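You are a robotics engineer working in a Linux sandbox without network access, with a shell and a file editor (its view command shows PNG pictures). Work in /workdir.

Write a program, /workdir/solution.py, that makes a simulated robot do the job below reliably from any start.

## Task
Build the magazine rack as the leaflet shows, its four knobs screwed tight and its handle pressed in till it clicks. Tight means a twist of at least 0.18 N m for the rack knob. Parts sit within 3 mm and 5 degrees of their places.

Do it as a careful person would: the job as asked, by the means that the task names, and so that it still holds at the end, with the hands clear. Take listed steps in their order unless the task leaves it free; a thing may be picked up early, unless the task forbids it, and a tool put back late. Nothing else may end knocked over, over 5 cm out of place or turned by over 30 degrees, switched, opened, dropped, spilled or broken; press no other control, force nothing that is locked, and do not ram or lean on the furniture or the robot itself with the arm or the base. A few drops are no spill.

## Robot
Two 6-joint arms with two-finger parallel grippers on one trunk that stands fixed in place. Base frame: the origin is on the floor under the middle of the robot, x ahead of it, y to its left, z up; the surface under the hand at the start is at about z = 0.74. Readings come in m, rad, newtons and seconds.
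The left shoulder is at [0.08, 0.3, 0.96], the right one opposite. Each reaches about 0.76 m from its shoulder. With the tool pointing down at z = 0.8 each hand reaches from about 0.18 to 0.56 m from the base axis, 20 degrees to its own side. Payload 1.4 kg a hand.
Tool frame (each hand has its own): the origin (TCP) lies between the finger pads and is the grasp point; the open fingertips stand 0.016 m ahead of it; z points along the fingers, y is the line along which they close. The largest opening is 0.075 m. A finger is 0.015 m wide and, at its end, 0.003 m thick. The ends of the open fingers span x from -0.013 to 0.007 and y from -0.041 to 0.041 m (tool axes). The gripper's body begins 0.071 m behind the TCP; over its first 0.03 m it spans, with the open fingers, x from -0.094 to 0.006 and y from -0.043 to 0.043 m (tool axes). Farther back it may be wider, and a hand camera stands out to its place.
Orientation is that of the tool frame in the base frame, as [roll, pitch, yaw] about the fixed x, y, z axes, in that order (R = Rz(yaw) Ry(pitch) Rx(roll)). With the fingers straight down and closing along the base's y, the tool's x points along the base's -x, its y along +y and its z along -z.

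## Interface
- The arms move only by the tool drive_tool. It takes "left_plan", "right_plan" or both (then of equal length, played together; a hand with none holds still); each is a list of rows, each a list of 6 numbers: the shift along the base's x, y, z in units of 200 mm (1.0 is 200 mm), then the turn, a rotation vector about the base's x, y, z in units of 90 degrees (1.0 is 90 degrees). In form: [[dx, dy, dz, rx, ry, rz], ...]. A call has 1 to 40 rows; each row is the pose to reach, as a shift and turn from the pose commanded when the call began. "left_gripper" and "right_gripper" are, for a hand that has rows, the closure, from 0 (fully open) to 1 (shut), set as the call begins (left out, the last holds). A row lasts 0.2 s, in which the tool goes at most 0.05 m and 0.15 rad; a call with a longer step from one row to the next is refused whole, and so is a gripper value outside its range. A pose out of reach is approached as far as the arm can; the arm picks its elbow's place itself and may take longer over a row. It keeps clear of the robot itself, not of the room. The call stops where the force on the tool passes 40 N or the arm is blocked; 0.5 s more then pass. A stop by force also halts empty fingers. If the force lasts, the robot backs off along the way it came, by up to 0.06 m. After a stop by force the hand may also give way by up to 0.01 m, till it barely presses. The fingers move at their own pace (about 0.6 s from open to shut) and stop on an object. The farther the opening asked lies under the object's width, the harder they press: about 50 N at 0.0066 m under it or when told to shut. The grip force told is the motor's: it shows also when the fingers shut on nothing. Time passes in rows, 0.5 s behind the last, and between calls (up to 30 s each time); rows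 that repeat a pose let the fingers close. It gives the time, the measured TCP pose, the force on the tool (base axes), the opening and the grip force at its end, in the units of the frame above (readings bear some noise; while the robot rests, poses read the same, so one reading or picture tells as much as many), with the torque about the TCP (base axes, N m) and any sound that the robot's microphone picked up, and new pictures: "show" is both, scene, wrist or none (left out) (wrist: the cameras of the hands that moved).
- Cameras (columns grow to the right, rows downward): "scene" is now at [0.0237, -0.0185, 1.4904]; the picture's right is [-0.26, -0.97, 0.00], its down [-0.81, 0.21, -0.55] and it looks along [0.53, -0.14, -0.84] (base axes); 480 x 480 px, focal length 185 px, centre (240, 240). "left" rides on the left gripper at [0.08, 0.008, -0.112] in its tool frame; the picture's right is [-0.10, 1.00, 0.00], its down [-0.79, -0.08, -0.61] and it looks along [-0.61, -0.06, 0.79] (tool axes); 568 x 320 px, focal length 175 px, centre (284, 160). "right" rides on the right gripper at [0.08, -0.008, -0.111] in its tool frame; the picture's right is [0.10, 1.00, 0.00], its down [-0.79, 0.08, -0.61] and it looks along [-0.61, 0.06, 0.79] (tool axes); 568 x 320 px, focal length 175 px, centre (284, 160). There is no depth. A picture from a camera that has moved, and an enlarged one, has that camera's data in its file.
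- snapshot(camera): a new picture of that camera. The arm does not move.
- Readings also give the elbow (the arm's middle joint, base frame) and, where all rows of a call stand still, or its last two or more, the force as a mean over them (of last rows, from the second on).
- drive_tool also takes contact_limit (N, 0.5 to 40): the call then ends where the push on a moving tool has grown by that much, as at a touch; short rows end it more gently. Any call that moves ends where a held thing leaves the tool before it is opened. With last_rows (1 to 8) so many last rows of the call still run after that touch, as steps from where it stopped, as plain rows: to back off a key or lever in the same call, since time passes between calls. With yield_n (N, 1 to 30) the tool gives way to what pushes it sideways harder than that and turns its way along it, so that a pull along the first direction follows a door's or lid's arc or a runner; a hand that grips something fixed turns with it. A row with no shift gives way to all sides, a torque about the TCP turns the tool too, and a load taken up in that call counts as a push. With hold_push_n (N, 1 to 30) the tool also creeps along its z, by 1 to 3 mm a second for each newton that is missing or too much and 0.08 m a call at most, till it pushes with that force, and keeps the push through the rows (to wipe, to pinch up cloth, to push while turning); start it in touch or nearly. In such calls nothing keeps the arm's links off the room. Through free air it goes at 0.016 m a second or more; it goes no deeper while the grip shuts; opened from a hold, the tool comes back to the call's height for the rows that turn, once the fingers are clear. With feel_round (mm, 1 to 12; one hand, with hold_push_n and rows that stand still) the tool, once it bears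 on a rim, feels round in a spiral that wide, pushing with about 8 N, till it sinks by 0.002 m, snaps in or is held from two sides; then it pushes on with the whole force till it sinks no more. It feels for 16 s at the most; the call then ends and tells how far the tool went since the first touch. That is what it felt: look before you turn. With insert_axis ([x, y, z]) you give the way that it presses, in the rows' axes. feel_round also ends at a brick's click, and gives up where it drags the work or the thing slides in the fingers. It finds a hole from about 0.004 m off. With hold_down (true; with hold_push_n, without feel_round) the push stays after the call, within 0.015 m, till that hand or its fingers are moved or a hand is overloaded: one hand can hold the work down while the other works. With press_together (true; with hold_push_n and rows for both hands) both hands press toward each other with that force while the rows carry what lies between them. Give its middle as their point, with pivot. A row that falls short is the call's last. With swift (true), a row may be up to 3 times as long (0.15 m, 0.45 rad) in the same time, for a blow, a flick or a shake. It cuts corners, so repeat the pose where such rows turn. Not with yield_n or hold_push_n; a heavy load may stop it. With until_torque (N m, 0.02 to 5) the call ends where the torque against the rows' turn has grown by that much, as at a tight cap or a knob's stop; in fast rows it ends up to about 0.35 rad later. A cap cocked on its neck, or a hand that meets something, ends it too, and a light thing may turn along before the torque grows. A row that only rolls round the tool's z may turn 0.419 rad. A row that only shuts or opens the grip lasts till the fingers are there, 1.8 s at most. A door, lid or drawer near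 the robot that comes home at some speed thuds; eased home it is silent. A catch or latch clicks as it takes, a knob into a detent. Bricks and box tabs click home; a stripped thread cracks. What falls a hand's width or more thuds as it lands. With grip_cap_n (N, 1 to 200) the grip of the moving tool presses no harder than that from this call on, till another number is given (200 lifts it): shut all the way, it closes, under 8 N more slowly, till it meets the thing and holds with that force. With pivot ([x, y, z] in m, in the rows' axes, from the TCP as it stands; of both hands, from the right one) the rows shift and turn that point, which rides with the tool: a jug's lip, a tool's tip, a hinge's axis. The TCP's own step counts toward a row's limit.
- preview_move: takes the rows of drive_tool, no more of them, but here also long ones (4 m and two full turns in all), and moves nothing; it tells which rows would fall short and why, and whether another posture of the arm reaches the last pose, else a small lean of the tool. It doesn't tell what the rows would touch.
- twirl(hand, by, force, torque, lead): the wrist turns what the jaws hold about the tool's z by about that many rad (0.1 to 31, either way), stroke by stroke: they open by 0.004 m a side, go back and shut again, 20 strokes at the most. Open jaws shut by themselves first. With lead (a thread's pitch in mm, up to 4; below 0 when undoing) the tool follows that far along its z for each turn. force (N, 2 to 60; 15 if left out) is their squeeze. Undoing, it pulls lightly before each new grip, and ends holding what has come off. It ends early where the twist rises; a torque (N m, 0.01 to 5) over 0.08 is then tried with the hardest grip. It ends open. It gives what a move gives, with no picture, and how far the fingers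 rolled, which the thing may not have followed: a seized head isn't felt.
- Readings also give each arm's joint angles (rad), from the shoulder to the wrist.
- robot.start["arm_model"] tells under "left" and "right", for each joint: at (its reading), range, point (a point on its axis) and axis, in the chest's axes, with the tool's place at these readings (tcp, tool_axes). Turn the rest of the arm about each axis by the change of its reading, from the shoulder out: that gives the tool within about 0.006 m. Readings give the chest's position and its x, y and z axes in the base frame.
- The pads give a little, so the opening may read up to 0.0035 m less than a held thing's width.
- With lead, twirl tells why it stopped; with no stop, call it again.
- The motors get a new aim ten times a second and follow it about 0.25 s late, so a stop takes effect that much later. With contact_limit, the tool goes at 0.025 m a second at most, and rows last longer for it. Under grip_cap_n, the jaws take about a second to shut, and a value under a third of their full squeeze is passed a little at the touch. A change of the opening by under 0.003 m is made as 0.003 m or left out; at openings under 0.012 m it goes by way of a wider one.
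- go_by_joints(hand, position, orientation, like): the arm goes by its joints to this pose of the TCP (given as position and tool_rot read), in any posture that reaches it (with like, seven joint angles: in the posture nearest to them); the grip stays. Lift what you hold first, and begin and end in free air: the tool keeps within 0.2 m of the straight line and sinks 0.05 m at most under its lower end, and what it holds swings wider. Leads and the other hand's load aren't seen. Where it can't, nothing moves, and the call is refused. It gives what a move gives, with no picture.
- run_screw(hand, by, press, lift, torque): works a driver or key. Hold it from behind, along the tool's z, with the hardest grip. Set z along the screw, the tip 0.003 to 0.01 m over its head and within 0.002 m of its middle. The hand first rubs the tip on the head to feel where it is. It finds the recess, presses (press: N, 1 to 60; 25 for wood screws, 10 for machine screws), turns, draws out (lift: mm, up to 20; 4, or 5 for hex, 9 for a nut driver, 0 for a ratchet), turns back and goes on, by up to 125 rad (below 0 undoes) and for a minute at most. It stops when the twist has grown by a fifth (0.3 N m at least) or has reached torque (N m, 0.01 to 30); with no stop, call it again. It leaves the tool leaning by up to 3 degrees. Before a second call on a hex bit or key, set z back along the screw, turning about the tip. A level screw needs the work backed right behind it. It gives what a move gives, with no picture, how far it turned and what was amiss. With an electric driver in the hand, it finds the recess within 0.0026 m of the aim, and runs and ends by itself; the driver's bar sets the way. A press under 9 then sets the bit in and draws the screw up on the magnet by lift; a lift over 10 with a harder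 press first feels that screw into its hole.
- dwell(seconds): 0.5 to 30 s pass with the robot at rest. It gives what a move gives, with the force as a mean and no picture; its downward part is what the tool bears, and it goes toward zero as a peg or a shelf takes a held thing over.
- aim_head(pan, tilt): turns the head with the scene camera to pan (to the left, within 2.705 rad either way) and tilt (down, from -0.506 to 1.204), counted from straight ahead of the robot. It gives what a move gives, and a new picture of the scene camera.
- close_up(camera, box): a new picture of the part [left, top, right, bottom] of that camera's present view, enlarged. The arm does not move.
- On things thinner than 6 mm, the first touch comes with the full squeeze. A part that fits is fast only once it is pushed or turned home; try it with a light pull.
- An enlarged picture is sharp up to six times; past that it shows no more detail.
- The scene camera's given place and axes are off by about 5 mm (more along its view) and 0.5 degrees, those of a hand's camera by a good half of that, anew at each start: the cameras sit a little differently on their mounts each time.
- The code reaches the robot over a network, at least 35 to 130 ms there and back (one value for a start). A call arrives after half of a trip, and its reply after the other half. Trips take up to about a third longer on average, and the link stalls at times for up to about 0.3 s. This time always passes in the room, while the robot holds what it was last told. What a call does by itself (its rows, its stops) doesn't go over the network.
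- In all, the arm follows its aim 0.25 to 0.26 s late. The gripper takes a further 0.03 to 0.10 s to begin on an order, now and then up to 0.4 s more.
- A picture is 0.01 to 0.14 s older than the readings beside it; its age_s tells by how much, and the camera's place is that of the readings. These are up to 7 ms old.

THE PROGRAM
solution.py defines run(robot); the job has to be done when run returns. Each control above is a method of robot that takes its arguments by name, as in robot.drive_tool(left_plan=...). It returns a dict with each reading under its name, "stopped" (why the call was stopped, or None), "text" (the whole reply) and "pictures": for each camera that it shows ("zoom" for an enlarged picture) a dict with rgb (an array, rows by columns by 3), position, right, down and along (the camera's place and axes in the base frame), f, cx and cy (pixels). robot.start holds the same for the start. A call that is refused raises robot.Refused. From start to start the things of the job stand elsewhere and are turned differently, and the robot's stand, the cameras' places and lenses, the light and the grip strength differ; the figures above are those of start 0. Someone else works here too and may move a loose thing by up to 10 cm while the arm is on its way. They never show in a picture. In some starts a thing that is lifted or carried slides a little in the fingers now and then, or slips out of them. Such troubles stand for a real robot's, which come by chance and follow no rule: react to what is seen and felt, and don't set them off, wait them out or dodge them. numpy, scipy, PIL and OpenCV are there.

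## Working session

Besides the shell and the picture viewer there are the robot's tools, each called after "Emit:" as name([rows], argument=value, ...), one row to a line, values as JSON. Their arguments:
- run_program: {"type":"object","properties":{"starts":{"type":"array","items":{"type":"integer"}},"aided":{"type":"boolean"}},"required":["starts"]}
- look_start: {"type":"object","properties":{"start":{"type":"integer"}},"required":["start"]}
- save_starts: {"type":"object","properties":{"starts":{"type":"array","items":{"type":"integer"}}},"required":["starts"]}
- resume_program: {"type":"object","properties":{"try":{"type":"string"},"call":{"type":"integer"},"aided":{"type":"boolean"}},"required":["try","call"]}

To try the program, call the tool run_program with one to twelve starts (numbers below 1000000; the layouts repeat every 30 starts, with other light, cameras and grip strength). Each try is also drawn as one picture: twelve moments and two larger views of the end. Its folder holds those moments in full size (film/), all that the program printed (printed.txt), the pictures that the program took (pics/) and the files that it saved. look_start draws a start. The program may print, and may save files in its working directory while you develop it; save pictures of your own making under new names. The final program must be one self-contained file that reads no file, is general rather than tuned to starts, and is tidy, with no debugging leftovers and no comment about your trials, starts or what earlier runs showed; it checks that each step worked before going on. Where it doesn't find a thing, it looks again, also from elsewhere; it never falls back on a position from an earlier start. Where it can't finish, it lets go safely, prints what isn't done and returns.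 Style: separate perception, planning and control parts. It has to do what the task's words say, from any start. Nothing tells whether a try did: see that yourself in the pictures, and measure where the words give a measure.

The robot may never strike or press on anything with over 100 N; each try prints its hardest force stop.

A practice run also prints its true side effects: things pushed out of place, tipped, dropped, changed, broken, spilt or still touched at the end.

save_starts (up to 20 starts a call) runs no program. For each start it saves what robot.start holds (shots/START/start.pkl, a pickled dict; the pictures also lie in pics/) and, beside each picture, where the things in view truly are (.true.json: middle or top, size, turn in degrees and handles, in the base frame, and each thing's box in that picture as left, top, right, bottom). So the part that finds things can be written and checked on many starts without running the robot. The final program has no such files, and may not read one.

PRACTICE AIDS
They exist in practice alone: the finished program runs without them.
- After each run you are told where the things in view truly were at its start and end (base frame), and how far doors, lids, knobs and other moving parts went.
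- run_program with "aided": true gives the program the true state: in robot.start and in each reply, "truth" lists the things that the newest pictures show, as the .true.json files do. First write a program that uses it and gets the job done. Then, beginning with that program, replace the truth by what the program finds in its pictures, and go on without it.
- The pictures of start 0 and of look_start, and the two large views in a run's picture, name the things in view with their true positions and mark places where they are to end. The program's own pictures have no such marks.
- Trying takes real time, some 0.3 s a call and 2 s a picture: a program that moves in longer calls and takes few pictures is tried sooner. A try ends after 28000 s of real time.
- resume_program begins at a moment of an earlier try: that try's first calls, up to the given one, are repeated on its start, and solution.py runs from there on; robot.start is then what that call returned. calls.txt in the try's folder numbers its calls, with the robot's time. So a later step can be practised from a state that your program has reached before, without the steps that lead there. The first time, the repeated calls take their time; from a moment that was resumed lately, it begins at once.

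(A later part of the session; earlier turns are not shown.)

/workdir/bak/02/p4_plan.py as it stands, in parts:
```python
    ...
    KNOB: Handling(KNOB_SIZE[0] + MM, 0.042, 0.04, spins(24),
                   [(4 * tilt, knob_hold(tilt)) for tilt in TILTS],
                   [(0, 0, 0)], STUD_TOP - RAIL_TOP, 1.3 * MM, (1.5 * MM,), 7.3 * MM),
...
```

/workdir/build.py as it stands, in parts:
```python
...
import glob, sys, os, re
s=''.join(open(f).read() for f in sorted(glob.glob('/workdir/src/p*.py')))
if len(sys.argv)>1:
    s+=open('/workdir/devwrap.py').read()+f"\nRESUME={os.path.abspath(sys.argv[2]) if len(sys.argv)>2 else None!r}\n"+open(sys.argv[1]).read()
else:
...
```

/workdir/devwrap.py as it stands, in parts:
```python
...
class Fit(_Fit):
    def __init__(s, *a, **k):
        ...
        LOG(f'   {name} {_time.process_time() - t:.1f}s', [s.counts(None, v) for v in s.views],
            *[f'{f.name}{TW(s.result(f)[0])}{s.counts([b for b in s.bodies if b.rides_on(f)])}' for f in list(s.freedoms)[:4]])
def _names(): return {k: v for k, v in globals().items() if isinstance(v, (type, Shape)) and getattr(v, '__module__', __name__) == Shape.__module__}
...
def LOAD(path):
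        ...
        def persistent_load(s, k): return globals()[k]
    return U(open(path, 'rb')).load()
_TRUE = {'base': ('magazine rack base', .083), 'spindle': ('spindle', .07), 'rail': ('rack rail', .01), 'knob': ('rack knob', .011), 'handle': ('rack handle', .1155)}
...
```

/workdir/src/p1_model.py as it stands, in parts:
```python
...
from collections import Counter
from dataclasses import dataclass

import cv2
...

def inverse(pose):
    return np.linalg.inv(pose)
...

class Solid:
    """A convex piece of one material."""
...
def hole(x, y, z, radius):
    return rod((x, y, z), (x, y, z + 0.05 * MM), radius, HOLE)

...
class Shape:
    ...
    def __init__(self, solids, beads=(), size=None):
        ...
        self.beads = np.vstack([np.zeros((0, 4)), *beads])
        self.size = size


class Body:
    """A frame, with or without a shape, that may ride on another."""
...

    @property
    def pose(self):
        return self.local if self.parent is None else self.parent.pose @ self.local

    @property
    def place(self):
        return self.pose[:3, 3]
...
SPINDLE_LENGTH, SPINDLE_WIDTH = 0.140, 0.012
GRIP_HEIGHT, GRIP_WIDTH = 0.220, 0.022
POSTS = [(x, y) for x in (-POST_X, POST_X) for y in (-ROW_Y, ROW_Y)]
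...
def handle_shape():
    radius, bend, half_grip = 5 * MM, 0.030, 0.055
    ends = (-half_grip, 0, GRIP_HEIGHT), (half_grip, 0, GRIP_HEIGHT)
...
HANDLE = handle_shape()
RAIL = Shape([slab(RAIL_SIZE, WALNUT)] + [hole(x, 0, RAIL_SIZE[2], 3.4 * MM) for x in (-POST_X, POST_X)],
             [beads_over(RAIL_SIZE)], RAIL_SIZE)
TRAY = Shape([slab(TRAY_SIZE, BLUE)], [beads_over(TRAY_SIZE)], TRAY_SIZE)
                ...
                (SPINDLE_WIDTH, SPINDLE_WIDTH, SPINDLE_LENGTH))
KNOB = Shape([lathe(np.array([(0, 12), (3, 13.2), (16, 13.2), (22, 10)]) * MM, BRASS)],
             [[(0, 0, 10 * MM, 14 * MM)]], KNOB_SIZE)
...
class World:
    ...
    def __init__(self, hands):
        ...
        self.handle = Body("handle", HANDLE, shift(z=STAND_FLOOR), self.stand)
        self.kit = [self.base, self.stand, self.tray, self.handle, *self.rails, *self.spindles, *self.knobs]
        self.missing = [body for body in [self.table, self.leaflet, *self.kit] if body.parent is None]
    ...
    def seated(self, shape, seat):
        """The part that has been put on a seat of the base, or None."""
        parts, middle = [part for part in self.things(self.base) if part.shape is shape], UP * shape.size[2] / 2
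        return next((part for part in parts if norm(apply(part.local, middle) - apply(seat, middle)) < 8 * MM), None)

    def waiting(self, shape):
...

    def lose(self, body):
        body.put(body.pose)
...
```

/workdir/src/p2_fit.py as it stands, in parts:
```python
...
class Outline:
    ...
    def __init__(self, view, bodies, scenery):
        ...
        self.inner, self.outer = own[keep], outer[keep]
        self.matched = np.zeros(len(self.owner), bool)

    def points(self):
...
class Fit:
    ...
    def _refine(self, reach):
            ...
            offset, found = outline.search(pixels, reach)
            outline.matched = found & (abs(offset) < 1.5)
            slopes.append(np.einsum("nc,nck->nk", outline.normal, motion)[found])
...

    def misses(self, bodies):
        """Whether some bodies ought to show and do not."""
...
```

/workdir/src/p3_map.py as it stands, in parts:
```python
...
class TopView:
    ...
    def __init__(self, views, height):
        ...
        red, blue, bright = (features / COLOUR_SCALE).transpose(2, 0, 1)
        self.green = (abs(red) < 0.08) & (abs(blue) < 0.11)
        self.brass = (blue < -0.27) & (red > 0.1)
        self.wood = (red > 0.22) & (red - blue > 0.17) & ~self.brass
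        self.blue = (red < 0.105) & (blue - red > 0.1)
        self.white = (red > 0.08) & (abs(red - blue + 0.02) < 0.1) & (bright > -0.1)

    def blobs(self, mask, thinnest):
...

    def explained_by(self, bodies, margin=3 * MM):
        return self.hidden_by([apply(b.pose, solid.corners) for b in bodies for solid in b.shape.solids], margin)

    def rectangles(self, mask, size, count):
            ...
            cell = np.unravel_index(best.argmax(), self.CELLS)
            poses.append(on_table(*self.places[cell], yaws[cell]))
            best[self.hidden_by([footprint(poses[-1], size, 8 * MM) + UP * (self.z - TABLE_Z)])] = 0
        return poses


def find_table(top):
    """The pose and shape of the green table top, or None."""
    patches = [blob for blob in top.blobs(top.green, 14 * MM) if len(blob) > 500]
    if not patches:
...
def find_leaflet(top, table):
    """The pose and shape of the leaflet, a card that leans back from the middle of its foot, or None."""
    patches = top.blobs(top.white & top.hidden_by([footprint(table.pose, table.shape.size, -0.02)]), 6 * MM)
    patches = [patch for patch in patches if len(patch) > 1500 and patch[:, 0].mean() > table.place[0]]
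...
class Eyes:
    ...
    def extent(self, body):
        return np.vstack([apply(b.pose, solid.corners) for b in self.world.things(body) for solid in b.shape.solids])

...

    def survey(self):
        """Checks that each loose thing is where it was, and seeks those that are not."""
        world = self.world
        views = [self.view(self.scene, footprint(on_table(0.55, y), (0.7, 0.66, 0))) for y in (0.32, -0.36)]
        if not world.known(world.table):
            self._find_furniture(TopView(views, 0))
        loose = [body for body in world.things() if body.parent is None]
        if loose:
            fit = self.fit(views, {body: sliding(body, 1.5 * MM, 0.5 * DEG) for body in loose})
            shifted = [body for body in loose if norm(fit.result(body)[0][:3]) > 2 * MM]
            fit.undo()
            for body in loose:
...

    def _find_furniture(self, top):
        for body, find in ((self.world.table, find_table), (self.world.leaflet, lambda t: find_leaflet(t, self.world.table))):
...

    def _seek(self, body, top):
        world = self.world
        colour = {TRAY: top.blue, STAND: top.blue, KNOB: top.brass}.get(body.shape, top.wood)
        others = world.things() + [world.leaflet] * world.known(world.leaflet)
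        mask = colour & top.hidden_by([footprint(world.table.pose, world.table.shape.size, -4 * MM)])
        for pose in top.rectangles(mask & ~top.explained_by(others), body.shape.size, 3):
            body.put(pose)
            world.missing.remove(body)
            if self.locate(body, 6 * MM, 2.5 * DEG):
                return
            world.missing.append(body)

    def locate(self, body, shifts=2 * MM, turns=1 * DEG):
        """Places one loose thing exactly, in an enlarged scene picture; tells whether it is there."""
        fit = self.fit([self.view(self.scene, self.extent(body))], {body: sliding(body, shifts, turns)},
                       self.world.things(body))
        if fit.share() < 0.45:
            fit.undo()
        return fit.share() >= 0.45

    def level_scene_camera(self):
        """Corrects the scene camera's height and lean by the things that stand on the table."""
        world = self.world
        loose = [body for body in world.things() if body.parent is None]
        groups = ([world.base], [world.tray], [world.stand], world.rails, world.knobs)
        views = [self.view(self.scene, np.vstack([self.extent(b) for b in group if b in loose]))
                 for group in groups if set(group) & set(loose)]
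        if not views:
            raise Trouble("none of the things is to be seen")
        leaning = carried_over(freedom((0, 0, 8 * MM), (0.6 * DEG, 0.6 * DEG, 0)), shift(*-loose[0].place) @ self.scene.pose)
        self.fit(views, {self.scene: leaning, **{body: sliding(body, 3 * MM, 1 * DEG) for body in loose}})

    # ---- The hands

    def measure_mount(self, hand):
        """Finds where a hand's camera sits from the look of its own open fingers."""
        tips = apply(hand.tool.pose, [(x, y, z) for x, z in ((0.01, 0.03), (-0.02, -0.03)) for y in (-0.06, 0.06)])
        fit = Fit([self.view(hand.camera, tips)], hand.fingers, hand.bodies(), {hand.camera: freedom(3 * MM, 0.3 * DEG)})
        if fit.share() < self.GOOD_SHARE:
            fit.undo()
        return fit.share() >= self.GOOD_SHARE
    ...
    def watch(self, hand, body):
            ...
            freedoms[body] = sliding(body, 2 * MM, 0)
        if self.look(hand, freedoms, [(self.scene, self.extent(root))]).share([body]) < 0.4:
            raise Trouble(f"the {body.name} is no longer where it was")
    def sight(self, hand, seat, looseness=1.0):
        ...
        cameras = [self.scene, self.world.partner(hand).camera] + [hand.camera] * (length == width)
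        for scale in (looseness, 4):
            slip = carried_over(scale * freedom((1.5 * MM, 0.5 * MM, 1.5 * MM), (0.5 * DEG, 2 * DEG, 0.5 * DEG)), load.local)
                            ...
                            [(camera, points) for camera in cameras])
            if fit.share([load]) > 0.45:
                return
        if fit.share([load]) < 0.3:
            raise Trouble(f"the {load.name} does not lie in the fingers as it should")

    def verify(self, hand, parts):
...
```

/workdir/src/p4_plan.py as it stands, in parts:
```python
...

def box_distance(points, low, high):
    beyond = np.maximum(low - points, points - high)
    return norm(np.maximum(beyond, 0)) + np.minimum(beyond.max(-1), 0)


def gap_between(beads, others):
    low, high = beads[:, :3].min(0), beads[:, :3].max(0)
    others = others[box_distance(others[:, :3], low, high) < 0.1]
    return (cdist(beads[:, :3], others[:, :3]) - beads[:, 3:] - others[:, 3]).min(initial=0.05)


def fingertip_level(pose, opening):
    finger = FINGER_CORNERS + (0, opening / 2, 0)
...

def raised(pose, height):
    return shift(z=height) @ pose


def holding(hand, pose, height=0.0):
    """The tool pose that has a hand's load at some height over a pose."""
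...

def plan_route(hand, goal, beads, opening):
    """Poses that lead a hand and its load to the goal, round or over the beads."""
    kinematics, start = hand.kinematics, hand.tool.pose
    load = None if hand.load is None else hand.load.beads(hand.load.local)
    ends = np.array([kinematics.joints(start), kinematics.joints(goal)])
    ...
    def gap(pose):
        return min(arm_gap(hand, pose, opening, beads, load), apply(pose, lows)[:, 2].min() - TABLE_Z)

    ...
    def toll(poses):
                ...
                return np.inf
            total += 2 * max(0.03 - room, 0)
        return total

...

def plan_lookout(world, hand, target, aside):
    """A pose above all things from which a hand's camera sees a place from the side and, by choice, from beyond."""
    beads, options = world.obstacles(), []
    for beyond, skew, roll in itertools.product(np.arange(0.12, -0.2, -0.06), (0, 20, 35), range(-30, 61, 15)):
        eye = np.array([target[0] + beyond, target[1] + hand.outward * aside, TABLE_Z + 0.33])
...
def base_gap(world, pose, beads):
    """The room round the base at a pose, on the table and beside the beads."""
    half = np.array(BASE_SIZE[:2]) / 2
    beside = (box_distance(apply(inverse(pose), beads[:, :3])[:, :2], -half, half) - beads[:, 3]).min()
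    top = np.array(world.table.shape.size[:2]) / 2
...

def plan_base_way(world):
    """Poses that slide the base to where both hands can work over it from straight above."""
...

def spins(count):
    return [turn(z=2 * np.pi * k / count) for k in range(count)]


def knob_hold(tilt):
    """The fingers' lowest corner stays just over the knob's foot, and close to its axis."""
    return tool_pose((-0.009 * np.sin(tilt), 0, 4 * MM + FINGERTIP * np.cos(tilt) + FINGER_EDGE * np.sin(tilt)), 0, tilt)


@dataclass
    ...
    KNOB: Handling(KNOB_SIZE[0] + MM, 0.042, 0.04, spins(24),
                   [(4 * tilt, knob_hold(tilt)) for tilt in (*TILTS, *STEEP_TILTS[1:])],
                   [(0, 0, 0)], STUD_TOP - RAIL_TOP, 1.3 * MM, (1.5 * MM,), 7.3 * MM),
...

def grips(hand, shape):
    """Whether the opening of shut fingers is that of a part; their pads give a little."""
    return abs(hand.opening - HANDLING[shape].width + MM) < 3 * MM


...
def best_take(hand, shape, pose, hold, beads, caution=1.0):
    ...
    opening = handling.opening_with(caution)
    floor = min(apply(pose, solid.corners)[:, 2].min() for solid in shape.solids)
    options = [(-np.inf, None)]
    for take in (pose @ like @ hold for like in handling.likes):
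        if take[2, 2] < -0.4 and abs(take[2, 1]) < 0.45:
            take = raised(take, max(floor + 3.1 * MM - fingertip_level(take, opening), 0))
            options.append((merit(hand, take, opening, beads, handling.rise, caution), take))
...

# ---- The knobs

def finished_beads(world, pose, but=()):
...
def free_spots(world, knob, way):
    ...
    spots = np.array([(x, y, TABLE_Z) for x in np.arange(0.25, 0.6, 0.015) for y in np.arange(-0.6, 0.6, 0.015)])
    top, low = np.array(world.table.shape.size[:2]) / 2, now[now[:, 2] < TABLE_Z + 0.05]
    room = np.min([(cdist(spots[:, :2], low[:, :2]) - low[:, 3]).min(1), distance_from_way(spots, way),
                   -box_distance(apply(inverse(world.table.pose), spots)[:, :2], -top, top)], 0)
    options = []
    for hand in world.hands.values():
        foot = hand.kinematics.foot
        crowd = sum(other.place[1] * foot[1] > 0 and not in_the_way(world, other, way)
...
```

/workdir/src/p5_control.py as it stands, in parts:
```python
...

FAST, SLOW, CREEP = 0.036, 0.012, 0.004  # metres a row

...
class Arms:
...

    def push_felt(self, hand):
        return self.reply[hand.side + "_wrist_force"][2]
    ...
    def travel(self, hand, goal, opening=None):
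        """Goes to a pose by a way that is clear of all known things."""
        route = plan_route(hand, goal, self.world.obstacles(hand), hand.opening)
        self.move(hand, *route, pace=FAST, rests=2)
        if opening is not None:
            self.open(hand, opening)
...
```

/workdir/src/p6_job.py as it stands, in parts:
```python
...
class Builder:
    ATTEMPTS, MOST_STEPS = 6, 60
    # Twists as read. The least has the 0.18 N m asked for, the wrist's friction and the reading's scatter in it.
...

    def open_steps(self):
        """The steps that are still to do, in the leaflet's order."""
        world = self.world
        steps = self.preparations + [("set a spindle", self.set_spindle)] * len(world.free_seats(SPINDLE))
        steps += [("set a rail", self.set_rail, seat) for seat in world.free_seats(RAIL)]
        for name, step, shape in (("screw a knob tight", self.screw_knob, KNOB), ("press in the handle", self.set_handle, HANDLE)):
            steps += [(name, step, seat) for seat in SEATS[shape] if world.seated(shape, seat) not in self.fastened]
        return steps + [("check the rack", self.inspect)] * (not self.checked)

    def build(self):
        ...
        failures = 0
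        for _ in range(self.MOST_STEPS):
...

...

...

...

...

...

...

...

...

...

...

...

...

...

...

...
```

```bash
cd /workdir && mkdir -p bak/04 && cp src/*.py bak/04/ && cat > /tmp/e.py <<'E'
import sys; sys.path.insert(0,'/workdir')
from ed import *
# ---------------- model
sub('p4_plan.py','''def spins(count):
    return [turn(z=2 * np.pi * k / count) for k in range(count)]


''','')
sub('p4_plan.py','''def raised(pose, height):
    return shift(z=height) @ pose


''','')
sub('p4_plan.py','''def box_distance(points, low, high):
    beyond = np.maximum(low - points, points - high)
    return norm(np.maximum(beyond, 0)) + np.minimum(beyond.max(-1), 0)


''','')
sub('p1_model.py','''def inverse(pose):''','''def spins(count):
    return [turn(z=2 * np.pi * k / count) for k in range(count)]


def raised(pose, height):
    return shift(z=height) @ pose


def inverse(pose):''')
sub('p1_model.py','''class Solid:''','''def box_distance(points, low, high):
    beyond = np.maximum(low - points, points - high)
    return norm(np.maximum(beyond, 0)) + np.minimum(beyond.max(-1), 0)


def distance_beside(points, pose, size):
    """How far points lie outside the footprint of a thing; below zero they are over it."""
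    half = np.array(size[:2]) / 2
    return box_distance(apply(inverse(pose), points)[..., :2], -half, half)


class Solid:''')
sub('p1_model.py','''        self.size = size

''','''        self.size = size
        self.corners = np.vstack([solid.corners for solid in self.solids])

''')
sub('p1_model.py','''    @property
    def root(self):''','''    @property
    def middle(self):
        return apply(self.pose, UP * self.shape.size[2] / 2)

    @property
    def root(self):''')
sub('p1_model.py','''    return rod((x, y, z), (x, y, z + 0.05 * MM), radius, HOLE)''','''    return rod((x, y, z - 0.05 * MM), (x, y, z + 0.05 * MM), radius, HOLE)''')
sub('p1_model.py','''RAIL = Shape([slab(RAIL_SIZE, WALNUT)] + [hole(x, 0, RAIL_SIZE[2], 3.4 * MM) for x in (-POST_X, POST_X)],
             [beads_over(RAIL_SIZE)], RAIL_SIZE)''','''RAIL = Shape([slab(RAIL_SIZE, WALNUT)] + [hole(x, 0, 0, 6.0 * MM) for x, _ in SPINDLE_HOLES[:4]]
             + [hole(x, 0, z, 3.4 * MM) for x in (-POST_X, POST_X) for z in (0, RAIL_SIZE[2])],
             [beads_over(RAIL_SIZE)], RAIL_SIZE)''')
sub('p1_model.py','''(22, 10)]) * MM, BRASS)],''','''(22, 10)]) * MM, BRASS), hole(0, 0, 0, 3 * MM)],''')
sub('p1_model.py','''        parts, middle = [part for part in self.things(self.base) if part.shape is shape], UP * shape.size[2] / 2
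        return next((part for part in parts if norm(apply(part.local, middle) - apply(seat, middle)) < 8 * MM), None)
''','''        parts, wanted = [part for part in self.things(self.base) if part.shape is shape], Body("seat", shape, seat, self.base)
        return next((part for part in parts if norm(part.middle - wanted.middle) < 8 * MM), None)
''')
sub('p1_model.py','''    def lose(self, body):''','''    def inset(self, points):
        """How far points stay from the table's edge."""
        return -distance_beside(points, self.table.pose, self.table.shape.size)

    def lose(self, body):''')
# ---------------- fit
sub('p2_fit.py','''        self.matched = np.zeros(len(self.owner), bool)
''','''        self.errors = np.full(len(self.owner), np.inf)

    @property
    def matched(self):
        return self.errors < 1.5
''')
sub('p2_fit.py','outline.matched = found & (abs(offset) < 1.5)','outline.errors = np.where(found, abs(offset), np.inf)')
sub('p2_fit.py','''    def misses(self''','''    def firmness(self, body):
        """The share of a body's outline that was found, counting the edges across whichever of its axes fares worst."""
        found, expected = np.full(3, 1.0), np.full(3, 2.0)
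        for outline in self.outlines:
            normals = unit(np.einsum("nc,nck->nk", outline.normal, outline.view.flow(outline.points())))
            across = (normals @ body.pose[:3, :3]) ** 2 * (outline.owner == self.bodies.index(body))[:, None]
            found, expected = found + across[outline.matched].sum(0), expected + across.sum(0)
        return (found / expected).min()

    def confirms(self, body, share):
        return self.share([b for b in self.bodies if b.rides_on(body)]) >= share and self.firmness(body) >= 0.6 * share

    def score(self):
        """For comparing fits to the same pictures: each outline point counts for or against, by how well it lies."""
        return sum((np.exp(-outline.errors ** 2 / 2) - 0.4).sum() for outline in self.outlines)

    def misses(self''')
# ---------------- map
sub('p3_map.py','''        self.green = (abs(red) < 0.08) & (abs(blue) < 0.11)
        self.brass = (blue < -0.27) & (red > 0.1)
        self.wood = (red > 0.22) & (red - blue > 0.17) & ~self.brass
        self.blue = (red < 0.105) & (blue - red > 0.1)
        self.white = (red > 0.08) & (abs(red - blue + 0.02) < 0.1) & (bright > -0.1)
''','''        self.masks = {GREEN: (abs(red) < 0.08) & (abs(blue) < 0.11),
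                      BRASS: (red > 0.1) & (blue < -0.27),
                      WALNUT: (red > 0.22) & (red - blue > 0.17) & (blue > -0.27),
                      BLUE: (red < 0.105) & (blue - red > 0.1),
                      WHITE: (red > 0.08) & (abs(red - blue + 0.02) < 0.1) & (bright > -0.1)}
''')
sub('p3_map.py','top.green','top.masks[GREEN]'); sub('p3_map.py','top.white','top.masks[WHITE]')
sub('p3_map.py','''    def explained_by(self, bodies, margin=3 * MM):
        return self.hidden_by([apply(b.pose, solid.corners) for b in bodies for solid in b.shape.solids], margin)
''','''    def unexplained(self, colour, world):
        """The cells on the table that have a colour which none of the known things may have put there."""
        alike = (colour, BEECH, BRASS, UNKNOWN)
        bodies = world.things() + [world.leaflet] * world.known(world.leaflet)
        known = [apply(body.pose, solid.corners) for body in bodies for solid in body.shape.solids if solid.material in alike]
        table = footprint(world.table.pose, world.table.shape.size, -4 * MM)
        return self.masks[colour] & self.hidden_by([table]) & ~self.hidden_by(known, 3 * MM)
''')
sub('p3_map.py','''            poses.append(on_table(*self.places[cell], yaws[cell]))
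            best[self.hidden_by([footprint(poses[-1], size, 8 * MM) + UP * (self.z - TABLE_Z)])] = 0
        return poses
''','''            poses.append(shift(*self.places[cell], self.z) @ turn(z=yaws[cell]))
            best[self.hidden_by([footprint(poses[-1], size, 8 * MM)])] = 0
        return poses


@dataclass
class Mark:
    """The patch of colour by which a thing is spotted on the table."""

    LEVEL = 0.012  # of its middle over the table

    colour: int
    size: tuple
    height: float = LEVEL  # of its middle in the thing's frame
    attitudes: tuple = (np.eye(4),)  # the ways in which the thing may lie, the usual one first

    def sites(self, top, world):
        return top.rectangles(top.unexplained(self.colour, world), self.size, 3)

    def poses(self):
        """The poses that the thing may have in the frame of a site."""
        return [attitude @ shift(z=-self.height) for attitude in self.attitudes]


MARKS = {BASE: Mark(WALNUT, BASE_SIZE), TRAY: Mark(BLUE, TRAY_SIZE), STAND: Mark(BLUE, STAND_SIZE),
         RAIL: Mark(WALNUT, RAIL_SIZE, RAIL_SIZE[2] / 2, tuple(turn(x=k * np.pi / 2) for k in range(4))),
         KNOB: Mark(BRASS, KNOB_SIZE, KNOB_SIZE[2] / 2,
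                    (np.eye(4), turn(x=np.pi), *(spin @ turn(y=np.pi / 2) for spin in spins(12)))),
         SPINDLE: Mark(WALNUT, (SPINDLE_LENGTH, SPINDLE_WIDTH, 0), SPINDLE_LENGTH / 2, (turn(y=np.pi / 2),)),
         HANDLE: Mark(WALNUT, (GRIP_LENGTH, GRIP_WIDTH, 0), GRIP_HEIGHT, (turn(x=np.pi / 2), turn(x=-np.pi / 2)))}
''')
sub('p1_model.py','GRIP_HEIGHT, GRIP_WIDTH = 0.220, 0.022','GRIP_HEIGHT, GRIP_LENGTH, GRIP_WIDTH = 0.220, 0.110, 0.022')
sub('p1_model.py','5 * MM, 0.030, 0.055','5 * MM, 0.030, GRIP_LENGTH / 2')
sub('p3_map.py','''np.vstack([apply(b.pose, solid.corners) for b in self.world.things(body) for solid in b.shape.solids])''','''np.vstack([apply(rider.pose, rider.shape.corners) for rider in self.world.things(body)])''')
between('p3_map.py','    def survey(self):','    def _find_furniture','''    def overview(self, camera):
        if camera is not self.scene:
            return [self.view(camera)]
        return [self.view(camera, footprint(on_table(0.55, y), (0.7, 0.66, 0))) for y in (0.32, -0.36)]

    def survey(self, upright):
        """Checks that each loose thing is where it was, and seeks those of the missing ones that should be upright."""
        world, views = self.world, self.overview(self.scene)
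        if not world.known(world.table):
            self._find_furniture(TopView(views, 0))
        loose = [body for body in world.things() if body.parent is None]
        if loose:
            fit = self.fit(views, {body: sliding(body, 1.5 * MM, 0.5 * DEG) for body in loose})
            shifted = [body for body in loose if norm(fit.result(body)[0][:3]) > 2 * MM or fit.firmness(body) < 0.4]
            fit.undo()
            for body in loose:
                found, expected = fit.counts(world.things(body))
                if (body in shifted or found < 0.7 * expected) and not self.locate(body, 6 * MM, 3 * DEG):
                    world.lose(body)
        sought = [body for body in upright if body in world.missing]
        top = TopView(views, Mark.LEVEL) if sought else None
        for body in sought:
            self._seek(body, top)

''')
between('p3_map.py','    def _seek(self, body, top):','    def level_scene_camera','''    def _seek(self, body, top):
        world = self.world
        for site in MARKS[body.shape].sites(top, world):
            body.put(on_table(*site[:2, 3], yaw_of(site)))
            world.missing.remove(body)
            if self.locate(body, 6 * MM, 2.5 * DEG):
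                return
            world.missing.append(body)

    def locate(self, body, shifts, turns):
        """Places one loose thing exactly, in an enlarged scene picture; tells whether it is there."""
        fit = self.fit([self.view(self.scene, self.extent(body))], {body: sliding(body, shifts, turns)},
                       self.world.things(body))
        found = fit.confirms(body, 0.45)
        if not found:
            fit.undo()
        return found

    def spot(self, body, camera):
        """The sites at which a camera shows something like a missing thing."""
        return MARKS[body.shape].sites(TopView(self.overview(camera), Mark.LEVEL), self.world)

    def examine(self, body, pose):
        """Tries each way that a missing thing may lie at a site on the pictures of all cameras; tells whether it is there."""
        world, mark, site = self.world, MARKS[body.shape], Body("site", pose=pose)
        hands, length = world.hands.values(), mark.size[0]
        points = np.vstack([apply(shift(*step) @ pose @ local, body.shape.corners) for local in mark.poses()[:2]
                            for step in itertools.product((-0.02, 0.02), (-0.02, 0.02), (0, 0.04))])
        views = [self.view(camera, points) for camera in (self.scene, *(hand.camera for hand in hands))]
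        world.missing.remove(body)

        def attempt(start, local, freedoms):
            site.local, body.local, body.parent = start, local, site
            fit = self.fit(views, freedoms, world.things(body))
            outcome = fit.score(), site.pose, body.pose, fit.confirms(body, 0.5)
            LOG('   attempt', round(outcome[0], 1), 1000 * body.middle, body.pose[:3, 2], outcome[3])
            fit.undo()
            return outcome

        wide = freedom((8 * MM + 0.04 * length, 8 * MM, 8 * MM), (0, 0.25 * length, 3 * DEG))
        _, start, _, _ = max((attempt(raised(pose, height), mark.poses()[0], {site: wide}) for height in (0, 0.02, 0.04)),
                             key=lambda outcome: outcome[0])
        close = {site: freedom(2 * MM, (0, 0.03 * length, 7 * MM / length)), **{hand.tool: freedom(1.5 * MM) for hand in hands}}
        _, _, best, found = max((attempt(start, local, close) for local in mark.poses()), key=lambda outcome: outcome[0])
        body.put(best)
        if not found:
            world.lose(body)
        return found

''')
sub('p3_map.py','''        if self.look(hand, freedoms, [(self.scene, self.extent(root))]).share([body]) < 0.4:''','''        if not self.look(hand, freedoms, [(self.scene, self.extent(root))]).confirms(body, 0.4):''')
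sub('p3_map.py','for scale in (looseness, 4):','for scale in (looseness, 4, 10):')
sub('p3_map.py','''            if fit.share([load]) > 0.45:
                return
        if fit.share([load]) < 0.3:
            raise Trouble(f"the {load.name} does not lie in the fingers as it should")
''','''            if fit.confirms(load, 0.45 if scale == looseness else 0.3):
                return
        raise Trouble(f"the {load.name} does not lie in the fingers as it should")
''')
# ---------------- plan
sub('p4_plan.py','''def plan_route(hand, goal, beads, opening):
    """Poses that lead a hand and its load to the goal, round or over the beads."""
    kinematics, start = hand.kinematics, hand.tool.pose
''','''def plan_route(world, hand, goal):
    """Poses that lead a hand to the goal round or over the things, with its load by choice well over the table."""
    kinematics, start, beads = hand.kinematics, hand.tool.pose, world.obstacles(hand)
''')
sub('p4_plan.py','min(arm_gap(hand, pose, opening, beads, load), apply','min(arm_gap(hand, pose, hand.opening, beads, load), apply')
sub('p4_plan.py','''            total += 2 * max(0.03 - room, 0)
''','''            total += 2 * max(0.03 - room, 0) + (0 if load is None else 0.3 * max(0.08 - world.inset(pose[:3, 3]), 0))
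''')
sub('p5_control.py','''        route = plan_route(hand, goal, self.world.obstacles(hand), hand.opening)
        self.move(hand, *route, pace=FAST, rests=2)
''','''        self.move(hand, *plan_route(self.world, hand, goal), pace=FAST if hand.load is None else CALM, rests=2)
''')
sub('p5_control.py','FAST, SLOW, CREEP = 0.036, 0.012, 0.004','FAST, CALM, SLOW, CREEP = 0.036, 0.024, 0.012, 0.004')
sub('p4_plan.py','''def plan_lookout(world, hand, target, aside):''','''def plan_lookout(hand, target, aside, beads):''')
sub('p4_plan.py','''    beads, options = world.obstacles(), []
    for beyond''','''    options = []
    for beyond''')
between('p4_plan.py','''    half = np.array(BASE_SIZE[:2]) / 2
    beside =''','def plan_base_way','''    beside = (distance_beside(beads[:, :3], pose, BASE_SIZE) - beads[:, 3]).min()
    return min(beside, 4 * (4 * MM + world.inset(footprint(pose, BASE_SIZE)).min()))


''')
sub('p4_plan.py','''    half = np.array(BASE_SIZE[:2]) / 2
    return np.min([box_distance(apply(inverse(pose), places)[..., :2], -half, half) for pose in way], 0)''','''    return np.min([distance_beside(places, pose, BASE_SIZE) for pose in way], 0)''')
between('p4_plan.py','    top, low = np.array(world.table','    options = []\n    for hand in world.hands.values():\n        foot','''    low = now[now[:, 2] < TABLE_Z + 0.05]
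    room = np.min([(cdist(spots[:, :2], low[:, :2]) - low[:, 3]).min(1), distance_from_way(spots, way), world.inset(spots)], 0)
''')
sub('p4_plan.py','for tilt in (*TILTS, *STEEP_TILTS[1:])]','for tilt in TILTS]')
sub('p4_plan.py','''    floor = min(apply(pose, solid.corners)[:, 2].min() for solid in shape.solids)
''','''    levels = apply(pose, shape.corners)[:, 2]
    floor = levels.min() + min(3.1 * MM, 0.16 * np.ptp(levels))
''')
sub('p4_plan.py','max(floor + 3.1 * MM - fingertip_level','max(floor - fingertip_level')
sub('p4_plan.py','''def grips(hand, shape):
    """Whether the opening of shut fingers is that of a part; their pads give a little."""
    return abs(hand.opening - HANDLING[shape].width + MM) < 3 * MM
''','''def grips(hand, part):
    """Whether the opening of shut fingers is that of a part; their pads give a little."""
    edgewise = part.shape is RAIL and abs(part.pose[:3, 2] @ hand.tool.pose[:3, 1]) > 0.7
    return abs(hand.opening + MM - (RAIL_SIZE[2] if edgewise else HANDLING[part.shape].width)) < 3 * MM
''')
sub('p4_plan.py','''# ---- The knobs
''','''# ---- Parts that have fallen over

def toppled(part):
    return lean_of(part.pose) > 45 * DEG


def roomy_places(world, part, beads):
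    """Places for the middle of a part on the table that are near it, in easy reach and have room round them."""
    feet = [hand.kinematics.foot[:2] for hand in world.hands.values()]

    def flaw(place):
        moved = part.beads(shift(*place - part.middle) @ part.pose)
        room = min(gap_between(moved, beads), world.inset(moved[:, :3]).min() - 0.03)
        return 0.1 * norm(place - part.middle) + 0.2 * abs(cdist([place[:2]], feet).min() - 0.35) - room

    steps = np.arange(-0.16, 0.17, 0.04)
    return sorted((np.r_[part.middle[:2] + step, TABLE_Z + 0.012] for step in itertools.product(steps, steps)), key=flaw)[:5]


def plan_righting(world, part):
    """The hand, and its poses to take a knob or a rail and to put it down so far turned that it drops on its next face."""
    handling, beads, middle = HANDLING[part.shape], world.obstacles(but=[part]), part.middle
    if lean_of(part.pose) < 135 * DEG:
        axes = [unit(np.cross(part.pose[:3, 2], UP))]
    else:
        axes = [(part.pose @ spin)[:3, 0] for spin in spins(8 if part.shape is KNOB else 2)]
    headings = (-np.pi / 2, np.pi / 2) if part.shape is KNOB else (0, np.pi)
    landings = [shift(*place) @ spin for place in roomy_places(world, part, beads)
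                for spin in spins(8 if part.shape is KNOB else 1)]
    opening, options = handling.opening_with(0.7), []
    for hand, heading, tilt in itertools.product(world.hands.values(), headings, np.arange(-40, 51, 10) * DEG):
        takes = [tool_pose(middle, np.arctan2(axis[1], axis[0]) + heading, tilt) @ shift(z=5 * MM - FINGERTIP) for axis in axes]
        worth, take, axis = max(zip([merit(hand, take, opening, beads, handling.rise, LEAST_CAUTION) for take in takes], takes, axes),
                                key=lambda option: option[0])
        for landing, angle in itertools.product(landings if worth > -np.inf else [], np.array([62, 75, 90]) * DEG):
            motion = landing @ turn(*axis * angle) @ shift(*-middle)
            put = raised(motion, TABLE_Z - apply(motion @ part.pose, part.shape.corners)[:, 2].min()) @ take
            later = min(merit(hand, put @ shift(z=-back), handling.opening, beads, handling.rise) for back in (0, 0.025))
            options.append((worth + later + 3 * angle - 5 * norm(landing[:3, 3] - middle), hand, take, opening, put))
    return best_of(options, f"a {part.name} that has fallen over cannot be turned up")


# ---- The knobs
''')
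# ---------------- job
sub('p6_job.py','grips(hand, KNOB)','grips(hand, knob)',0)
between('p6_job.py','    def open_steps(self):','    # ---- Getting ready','''    def open_steps(self):
        """The steps that are still to do, in the leaflet's order."""
        world = self.world
        steps = self.preparations + [("set a spindle", self.set_spindle)] * len(world.free_seats(SPINDLE))
        steps += [("set a rail", self.set_rail, seat) for seat in world.free_seats(RAIL)]
        for name, step, shape in (("screw a knob tight", self.screw_knob, KNOB), ("press in the handle", self.set_handle, HANDLE)):
            steps += [(name, step, seat) for seat in SEATS[shape] if world.seated(shape, seat) not in self.fastened]
        return steps + [("check the rack", self.inspect)] * (not self.checked)

    def next_step(self):
        """The first open step, unless the hands are free and a part has to be found or turned up before it."""
        world, steps = self.world, []
        if len(self.preparations) <= 1 and all(hand.load is None for hand in self.hands):
            steps += [(f"find a {body.name}", self.search, body) for body in world.kit if body in world.missing]
            steps += [(f"turn a {part.name} up", self.turn_up, part)
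                      for part in world.waiting(RAIL) + world.waiting(KNOB) if toppled(part)]
        return (steps + self.open_steps())[0]

    def build(self):
        """Works through the steps, trying each again after a fresh look if it fails."""
        failures = 0
        for _ in range(self.MOST_STEPS):
            if not self.open_steps() or failures >= self.ATTEMPTS:
                break
            try:
                if failures:
                    self.recover()
                name, step, *arguments = self.next_step()
                step(*arguments)
            except Trouble as trouble:
                print(f"Trouble while trying to {name}: {trouble}.")
                failures += 2 if isinstance(trouble, NoPlan) else 1
            else:
                self.preparations, failures = [rest for rest in self.preparations if rest[0] != name], 0
                STEP(self, name)
        if self.open_steps():
            self.give_up()

''')
sub('p6_job.py','ATTEMPTS, MOST_STEPS = 6, 60','ATTEMPTS, MOST_STEPS = 6, 80')
between('p6_job.py','''        self.eyes.survey()
        self.eyes.level_scene_camera()
        if self.world.missing:
            self.eyes.survey()''','            place = hand.kinematics.foot','''        world = self.world
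        for _ in range(2):
            self.eyes.survey(world.kit)
            self.eyes.level_scene_camera()
            if not world.missing:
                break
        for hand in self.hands:
            heading = hand.kinematics.heading_to(world.things()[0].place)
''')
between('p6_job.py','    def post(self','    def withdraw','''    def post(self, hand, lookout):
        if span(difference(hand.tool.pose, lookout)) > 0.03:
            self.arms.travel(hand, lookout)
            self.eyes.look(hand)

    def witness(self, hand, pose):
        """Has a hand look at a pose on the base from the side."""
        middle = self.world.base.place + 0.1 * UP
        aside = max(0.42, hand.outward * (pose[1, 3] - middle[1]) + 0.33)
        self.post(hand, plan_lookout(hand, middle, aside, self.world.obstacles()))

''')
sub('p6_job.py','self.post(self.world.partner(hand), pose)','self.witness(self.world.partner(hand), pose)')
sub('p6_job.py','self.post(hand, base.pose)','self.witness(hand, base.pose)')
sub('p6_job.py','''        if hand.load is None and hand.opening < 0.028:
            self.arms.open(hand, max(hand.opening + 0.014, 0.028))
''','''        if hand.load is None and self.arms.squeezes(hand):
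            self.arms.open(hand, hand.opening + 0.014)
''')
sub('p5_control.py','''    def push_felt(''','''    def squeezes(self, hand):
        return self.reply[hand.side + "_gripper_force"] > 5

    def push_felt(''')
sub('p6_job.py','''        self.park(*[hand for hand in self.hands if hand.load is None])
        self.eyes.survey()
''','''        self.park(*[hand for hand in self.hands if hand.load is None])
        self.eyes.survey(self.world.holders)

    def search(self, body):
        """Has all cameras look for a thing: where the head sees the like of it, where it was last, and all over the table."""
        eyes, cameras = self.eyes, [self.eyes.scene] + [hand.camera for hand in self.hands]
        self.park(*self.hands)
        places = [site[:2, 3] for site in eyes.spot(body, eyes.scene)[:1]] + [body.place[:2], (0.5, 0), (0.5, -0.3), (0.5, 0.3)]
        for place in places:
            self.park(*self.hands)
            for hand in self.hands:
                with suppress(NoPlan):
                    self.post(hand, plan_lookout(hand, np.r_[place, TABLE_Z], 0.25, self.world.obstacles(hand)))
            if any(eyes.examine(body, site) for camera in cameras for site in eyes.spot(body, camera)):
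                CHECK(self, [body])
                self.park(*self.hands)
                return
        raise NoPlan(f"the {body.name} is nowhere to be seen")

    def turn_up(self, part):
        """Gives a part that has fallen over a quarter turn; how it lies then has to be seen anew."""
        arms = self.arms
        hand, take, opening, put = plan_righting(self.world, part)
        spot = put @ inverse(take) @ part.pose
        self.park(self.world.partner(hand))
        self.take(hand, part, take, opening)
        self.touch_down(hand, spot)
        arms.move(hand, raised(hand.tool.pose, 8 * MM * abs(put[2, 1])))
        self.release(hand, part.pose)
        self.world.lose(part)
        back = hand.tool.pose @ shift(z=-0.025)
        arms.move(hand, back, raised(back, HANDLING[part.shape].rise))
''')
sub('p6_job.py','''            raise Trouble("the base did not come along")
        self.eyes.survey()''','''            raise Trouble("the base did not come along")
        self.eyes.survey(self.world.holders)''')
sub('p1_model.py','''        self.kit = [self.base, self.stand, self.tray, self.handle,''','''        self.holders = [self.base, self.stand, self.tray]
        self.kit = [*self.holders, self.handle,''')
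sub('p1_model.py','from dataclasses import dataclass\n','from contextlib import suppress\nfrom dataclasses import dataclass\n')
sub('p6_job.py','''            try:
                self.move_knob([knob], free_spots(self.world, knob, way))
            except NoPlan:
                continue
''','''            with suppress(NoPlan):
                self.move_knob([knob], free_spots(self.world, knob, way))
''')
between('p6_job.py','    def fetch(self','    def touch_down','''    def take(self, hand, part, pose, opening):
        """Grips a part and lifts it."""
        rise, grip = HANDLING[part.shape].rise, inverse(part.pose) @ pose
        self.reach_round(hand, part, pose, opening, rise)
        self.arms.shut(hand)
        if not grips(hand, part):
            self.arms.open(hand, opening)
            self.arms.move(hand, above(hand, hand.tool.pose, rise))
            if part.parent is None:
                self.world.lose(part)
            raise Trouble(f"the fingers missed the {part.name}")
        beside = to_twist(inverse(hand.tool.pose) @ part.pose @ grip) * (1, 0, 1, 0, 1, 0)
        hand.load, hand.source = part, Body("source", pose=part.local, parent=part.parent)
        part.put(hand.tool.pose @ from_twist(beside) @ inverse(grip), hand.tool)
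        self.arms.move(hand, raised(hand.tool.pose, rise))

    def fetch(self, parts, seats, stroke=0):
        """Takes one of the parts that can go on to one of the seats, unless one is held already; returns the hand."""
        for hand in self.hands:
            if hand.load in parts:
                return hand
            if hand.load is not None:
                self.put_back(hand)
        hand, part, pose, opening = plan_fetch(self.world, parts, seats, stroke)
        self.make_way(self.world.partner(hand), part.pose, *seats)
        self.take(hand, part, pose, opening)
        return hand

''')
sub('p6_job.py','''        self.leave(*self.mount(spindles, world.free_seats(SPINDLE)[:1]))''','''        fallen = [spindle for spindle in spindles if spindle.parent is None]
        self.leave(*self.mount(spindles, world.free_seats(SPINDLE)[:None if fallen else 1]))''')
sub('/workdir/devwrap.py',"""{s.counts([b for b in s.bodies if b.rides_on(f)])}' for""","""{s.counts([b for b in s.bodies if b.rides_on(f)])}' + (f'~{s.firmness(f):.2f}' if f in s.bodies else '') for""")
sub('/workdir/devwrap.py',"""    return U(open(path, 'rb')).load()""","""    b = U(open(path, 'rb')).load(); w = b.world; w.holders = [w.base, w.stand, w.tray]
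    for x in w.scenery(): x.shape.corners = np.vstack([q.corners for q in x.shape.solids])
    return b""")
E
./py /tmp/e.py && cat > exp/k1.py <<'E'
def main(b):
    global UNTIL, CALM
    UNTIL=lambda s,n: 'tight' in n
    w=b.world; h=w.hands['right']
    k=min(w.knobs,key=lambda k:norm(k.place-(.357,-.43,.74))); w.lose(k)
    b.arms.note(_ROBOT.start); b.arms.aims={h:b.arms.reading(h) for h in b.hands}
    b.recover(); b.build()
E
cp runs/021_start16/state_404.pkl /tmp/state_415.pkl; mkdir -p st && cp runs/021_start16/state_404.pkl st/state_415.pkl; ./py build.py exp/k1.py st/state_415.pkl
```

```text
(no output)
```

Emit:
resume_program(try="021_start16", call=415, aided=true)

```text
start 16: the program ran to its end; ended at 728 s after 151 calls; force stops 0; side effects: none; picture: runs/022_start16/film.png
truly, at the start (base frame, m): magazine rack base middle [0.499, 0.007, 0.823], turned 173.0 degrees; spindle middle [0.482, 0.318, 0.817], turned -102.0 degrees; spindle middle [0.472, 0.271, 0.817], turned -102.0 degrees; spindle middle [0.463, 0.224, 0.817], turned -102.0 degrees; spindle middle [0.453, 0.177, 0.817], turned -102.0 degrees; spindle middle [0.541, 0.306, 0.817], turned -102.0 degrees; spindle middle [0.531, 0.259, 0.817], turned -102.0 degrees; spindle middle [0.521, 0.212, 0.817], turned -102.0 degrees; spindle middle [0.511, 0.165, 0.817], turned -102.0 degrees; rack rail middle [0.561, -0.232, 0.75], turned 0.0 degrees; rack rail middle [0.473, -0.289, 0.75], turned 5.0 degrees; rack knob middle [0.338, 0.27, 0.751], turned -129.0 degrees; rack knob middle [0.39, 0.212, 0.751], turned 90.0 degrees; rack knob middle [0.43, -0.151, 0.751], turned 173.0 degrees; rack knob middle [0.393, 0.163, 0.751], turned -86.0 degrees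; rack handle middle [0.525, -0.38, 0.861], turned -9.0 degrees
truly, at the end (base frame, m): magazine rack base middle [0.376, -0.033, 0.823], turned 91.0 degrees; spindle middle [0.319, -0.061, 0.818], turned -104.0 degrees; spindle middle [0.319, -0.115, 0.818], turned -104.0 degrees; spindle middle [0.434, -0.005, 0.818], turned -45.0 degrees; spindle middle [0.434, -0.059, 0.818], turned -44.0 degrees; spindle middle [0.317, 0.047, 0.818], turned 166.0 degrees; spindle middle [0.318, -0.007, 0.818], turned -59.0 degrees; spindle middle [0.433, 0.049, 0.818], turned -119.0 degrees; spindle middle [0.435, -0.113, 0.818], turned -164.0 degrees; rack rail middle [0.433, -0.032, 0.887], turned 91.0 degrees; rack rail middle [0.318, -0.034, 0.887], turned 91.0 degrees; rack knob middle [0.338, 0.27, 0.751], turned -129.0 degrees; rack knob middle [0.39, 0.212, 0.751], turned 90.0 degrees; rack knob middle [0.436, -0.167, 0.908], turned 62.0 degrees; rack knob middle [0.393, 0.163, 0.751], turned -86.0 degrees; rack handle middle [0.525, -0.38, 0.861], turned -9.0 degrees
```

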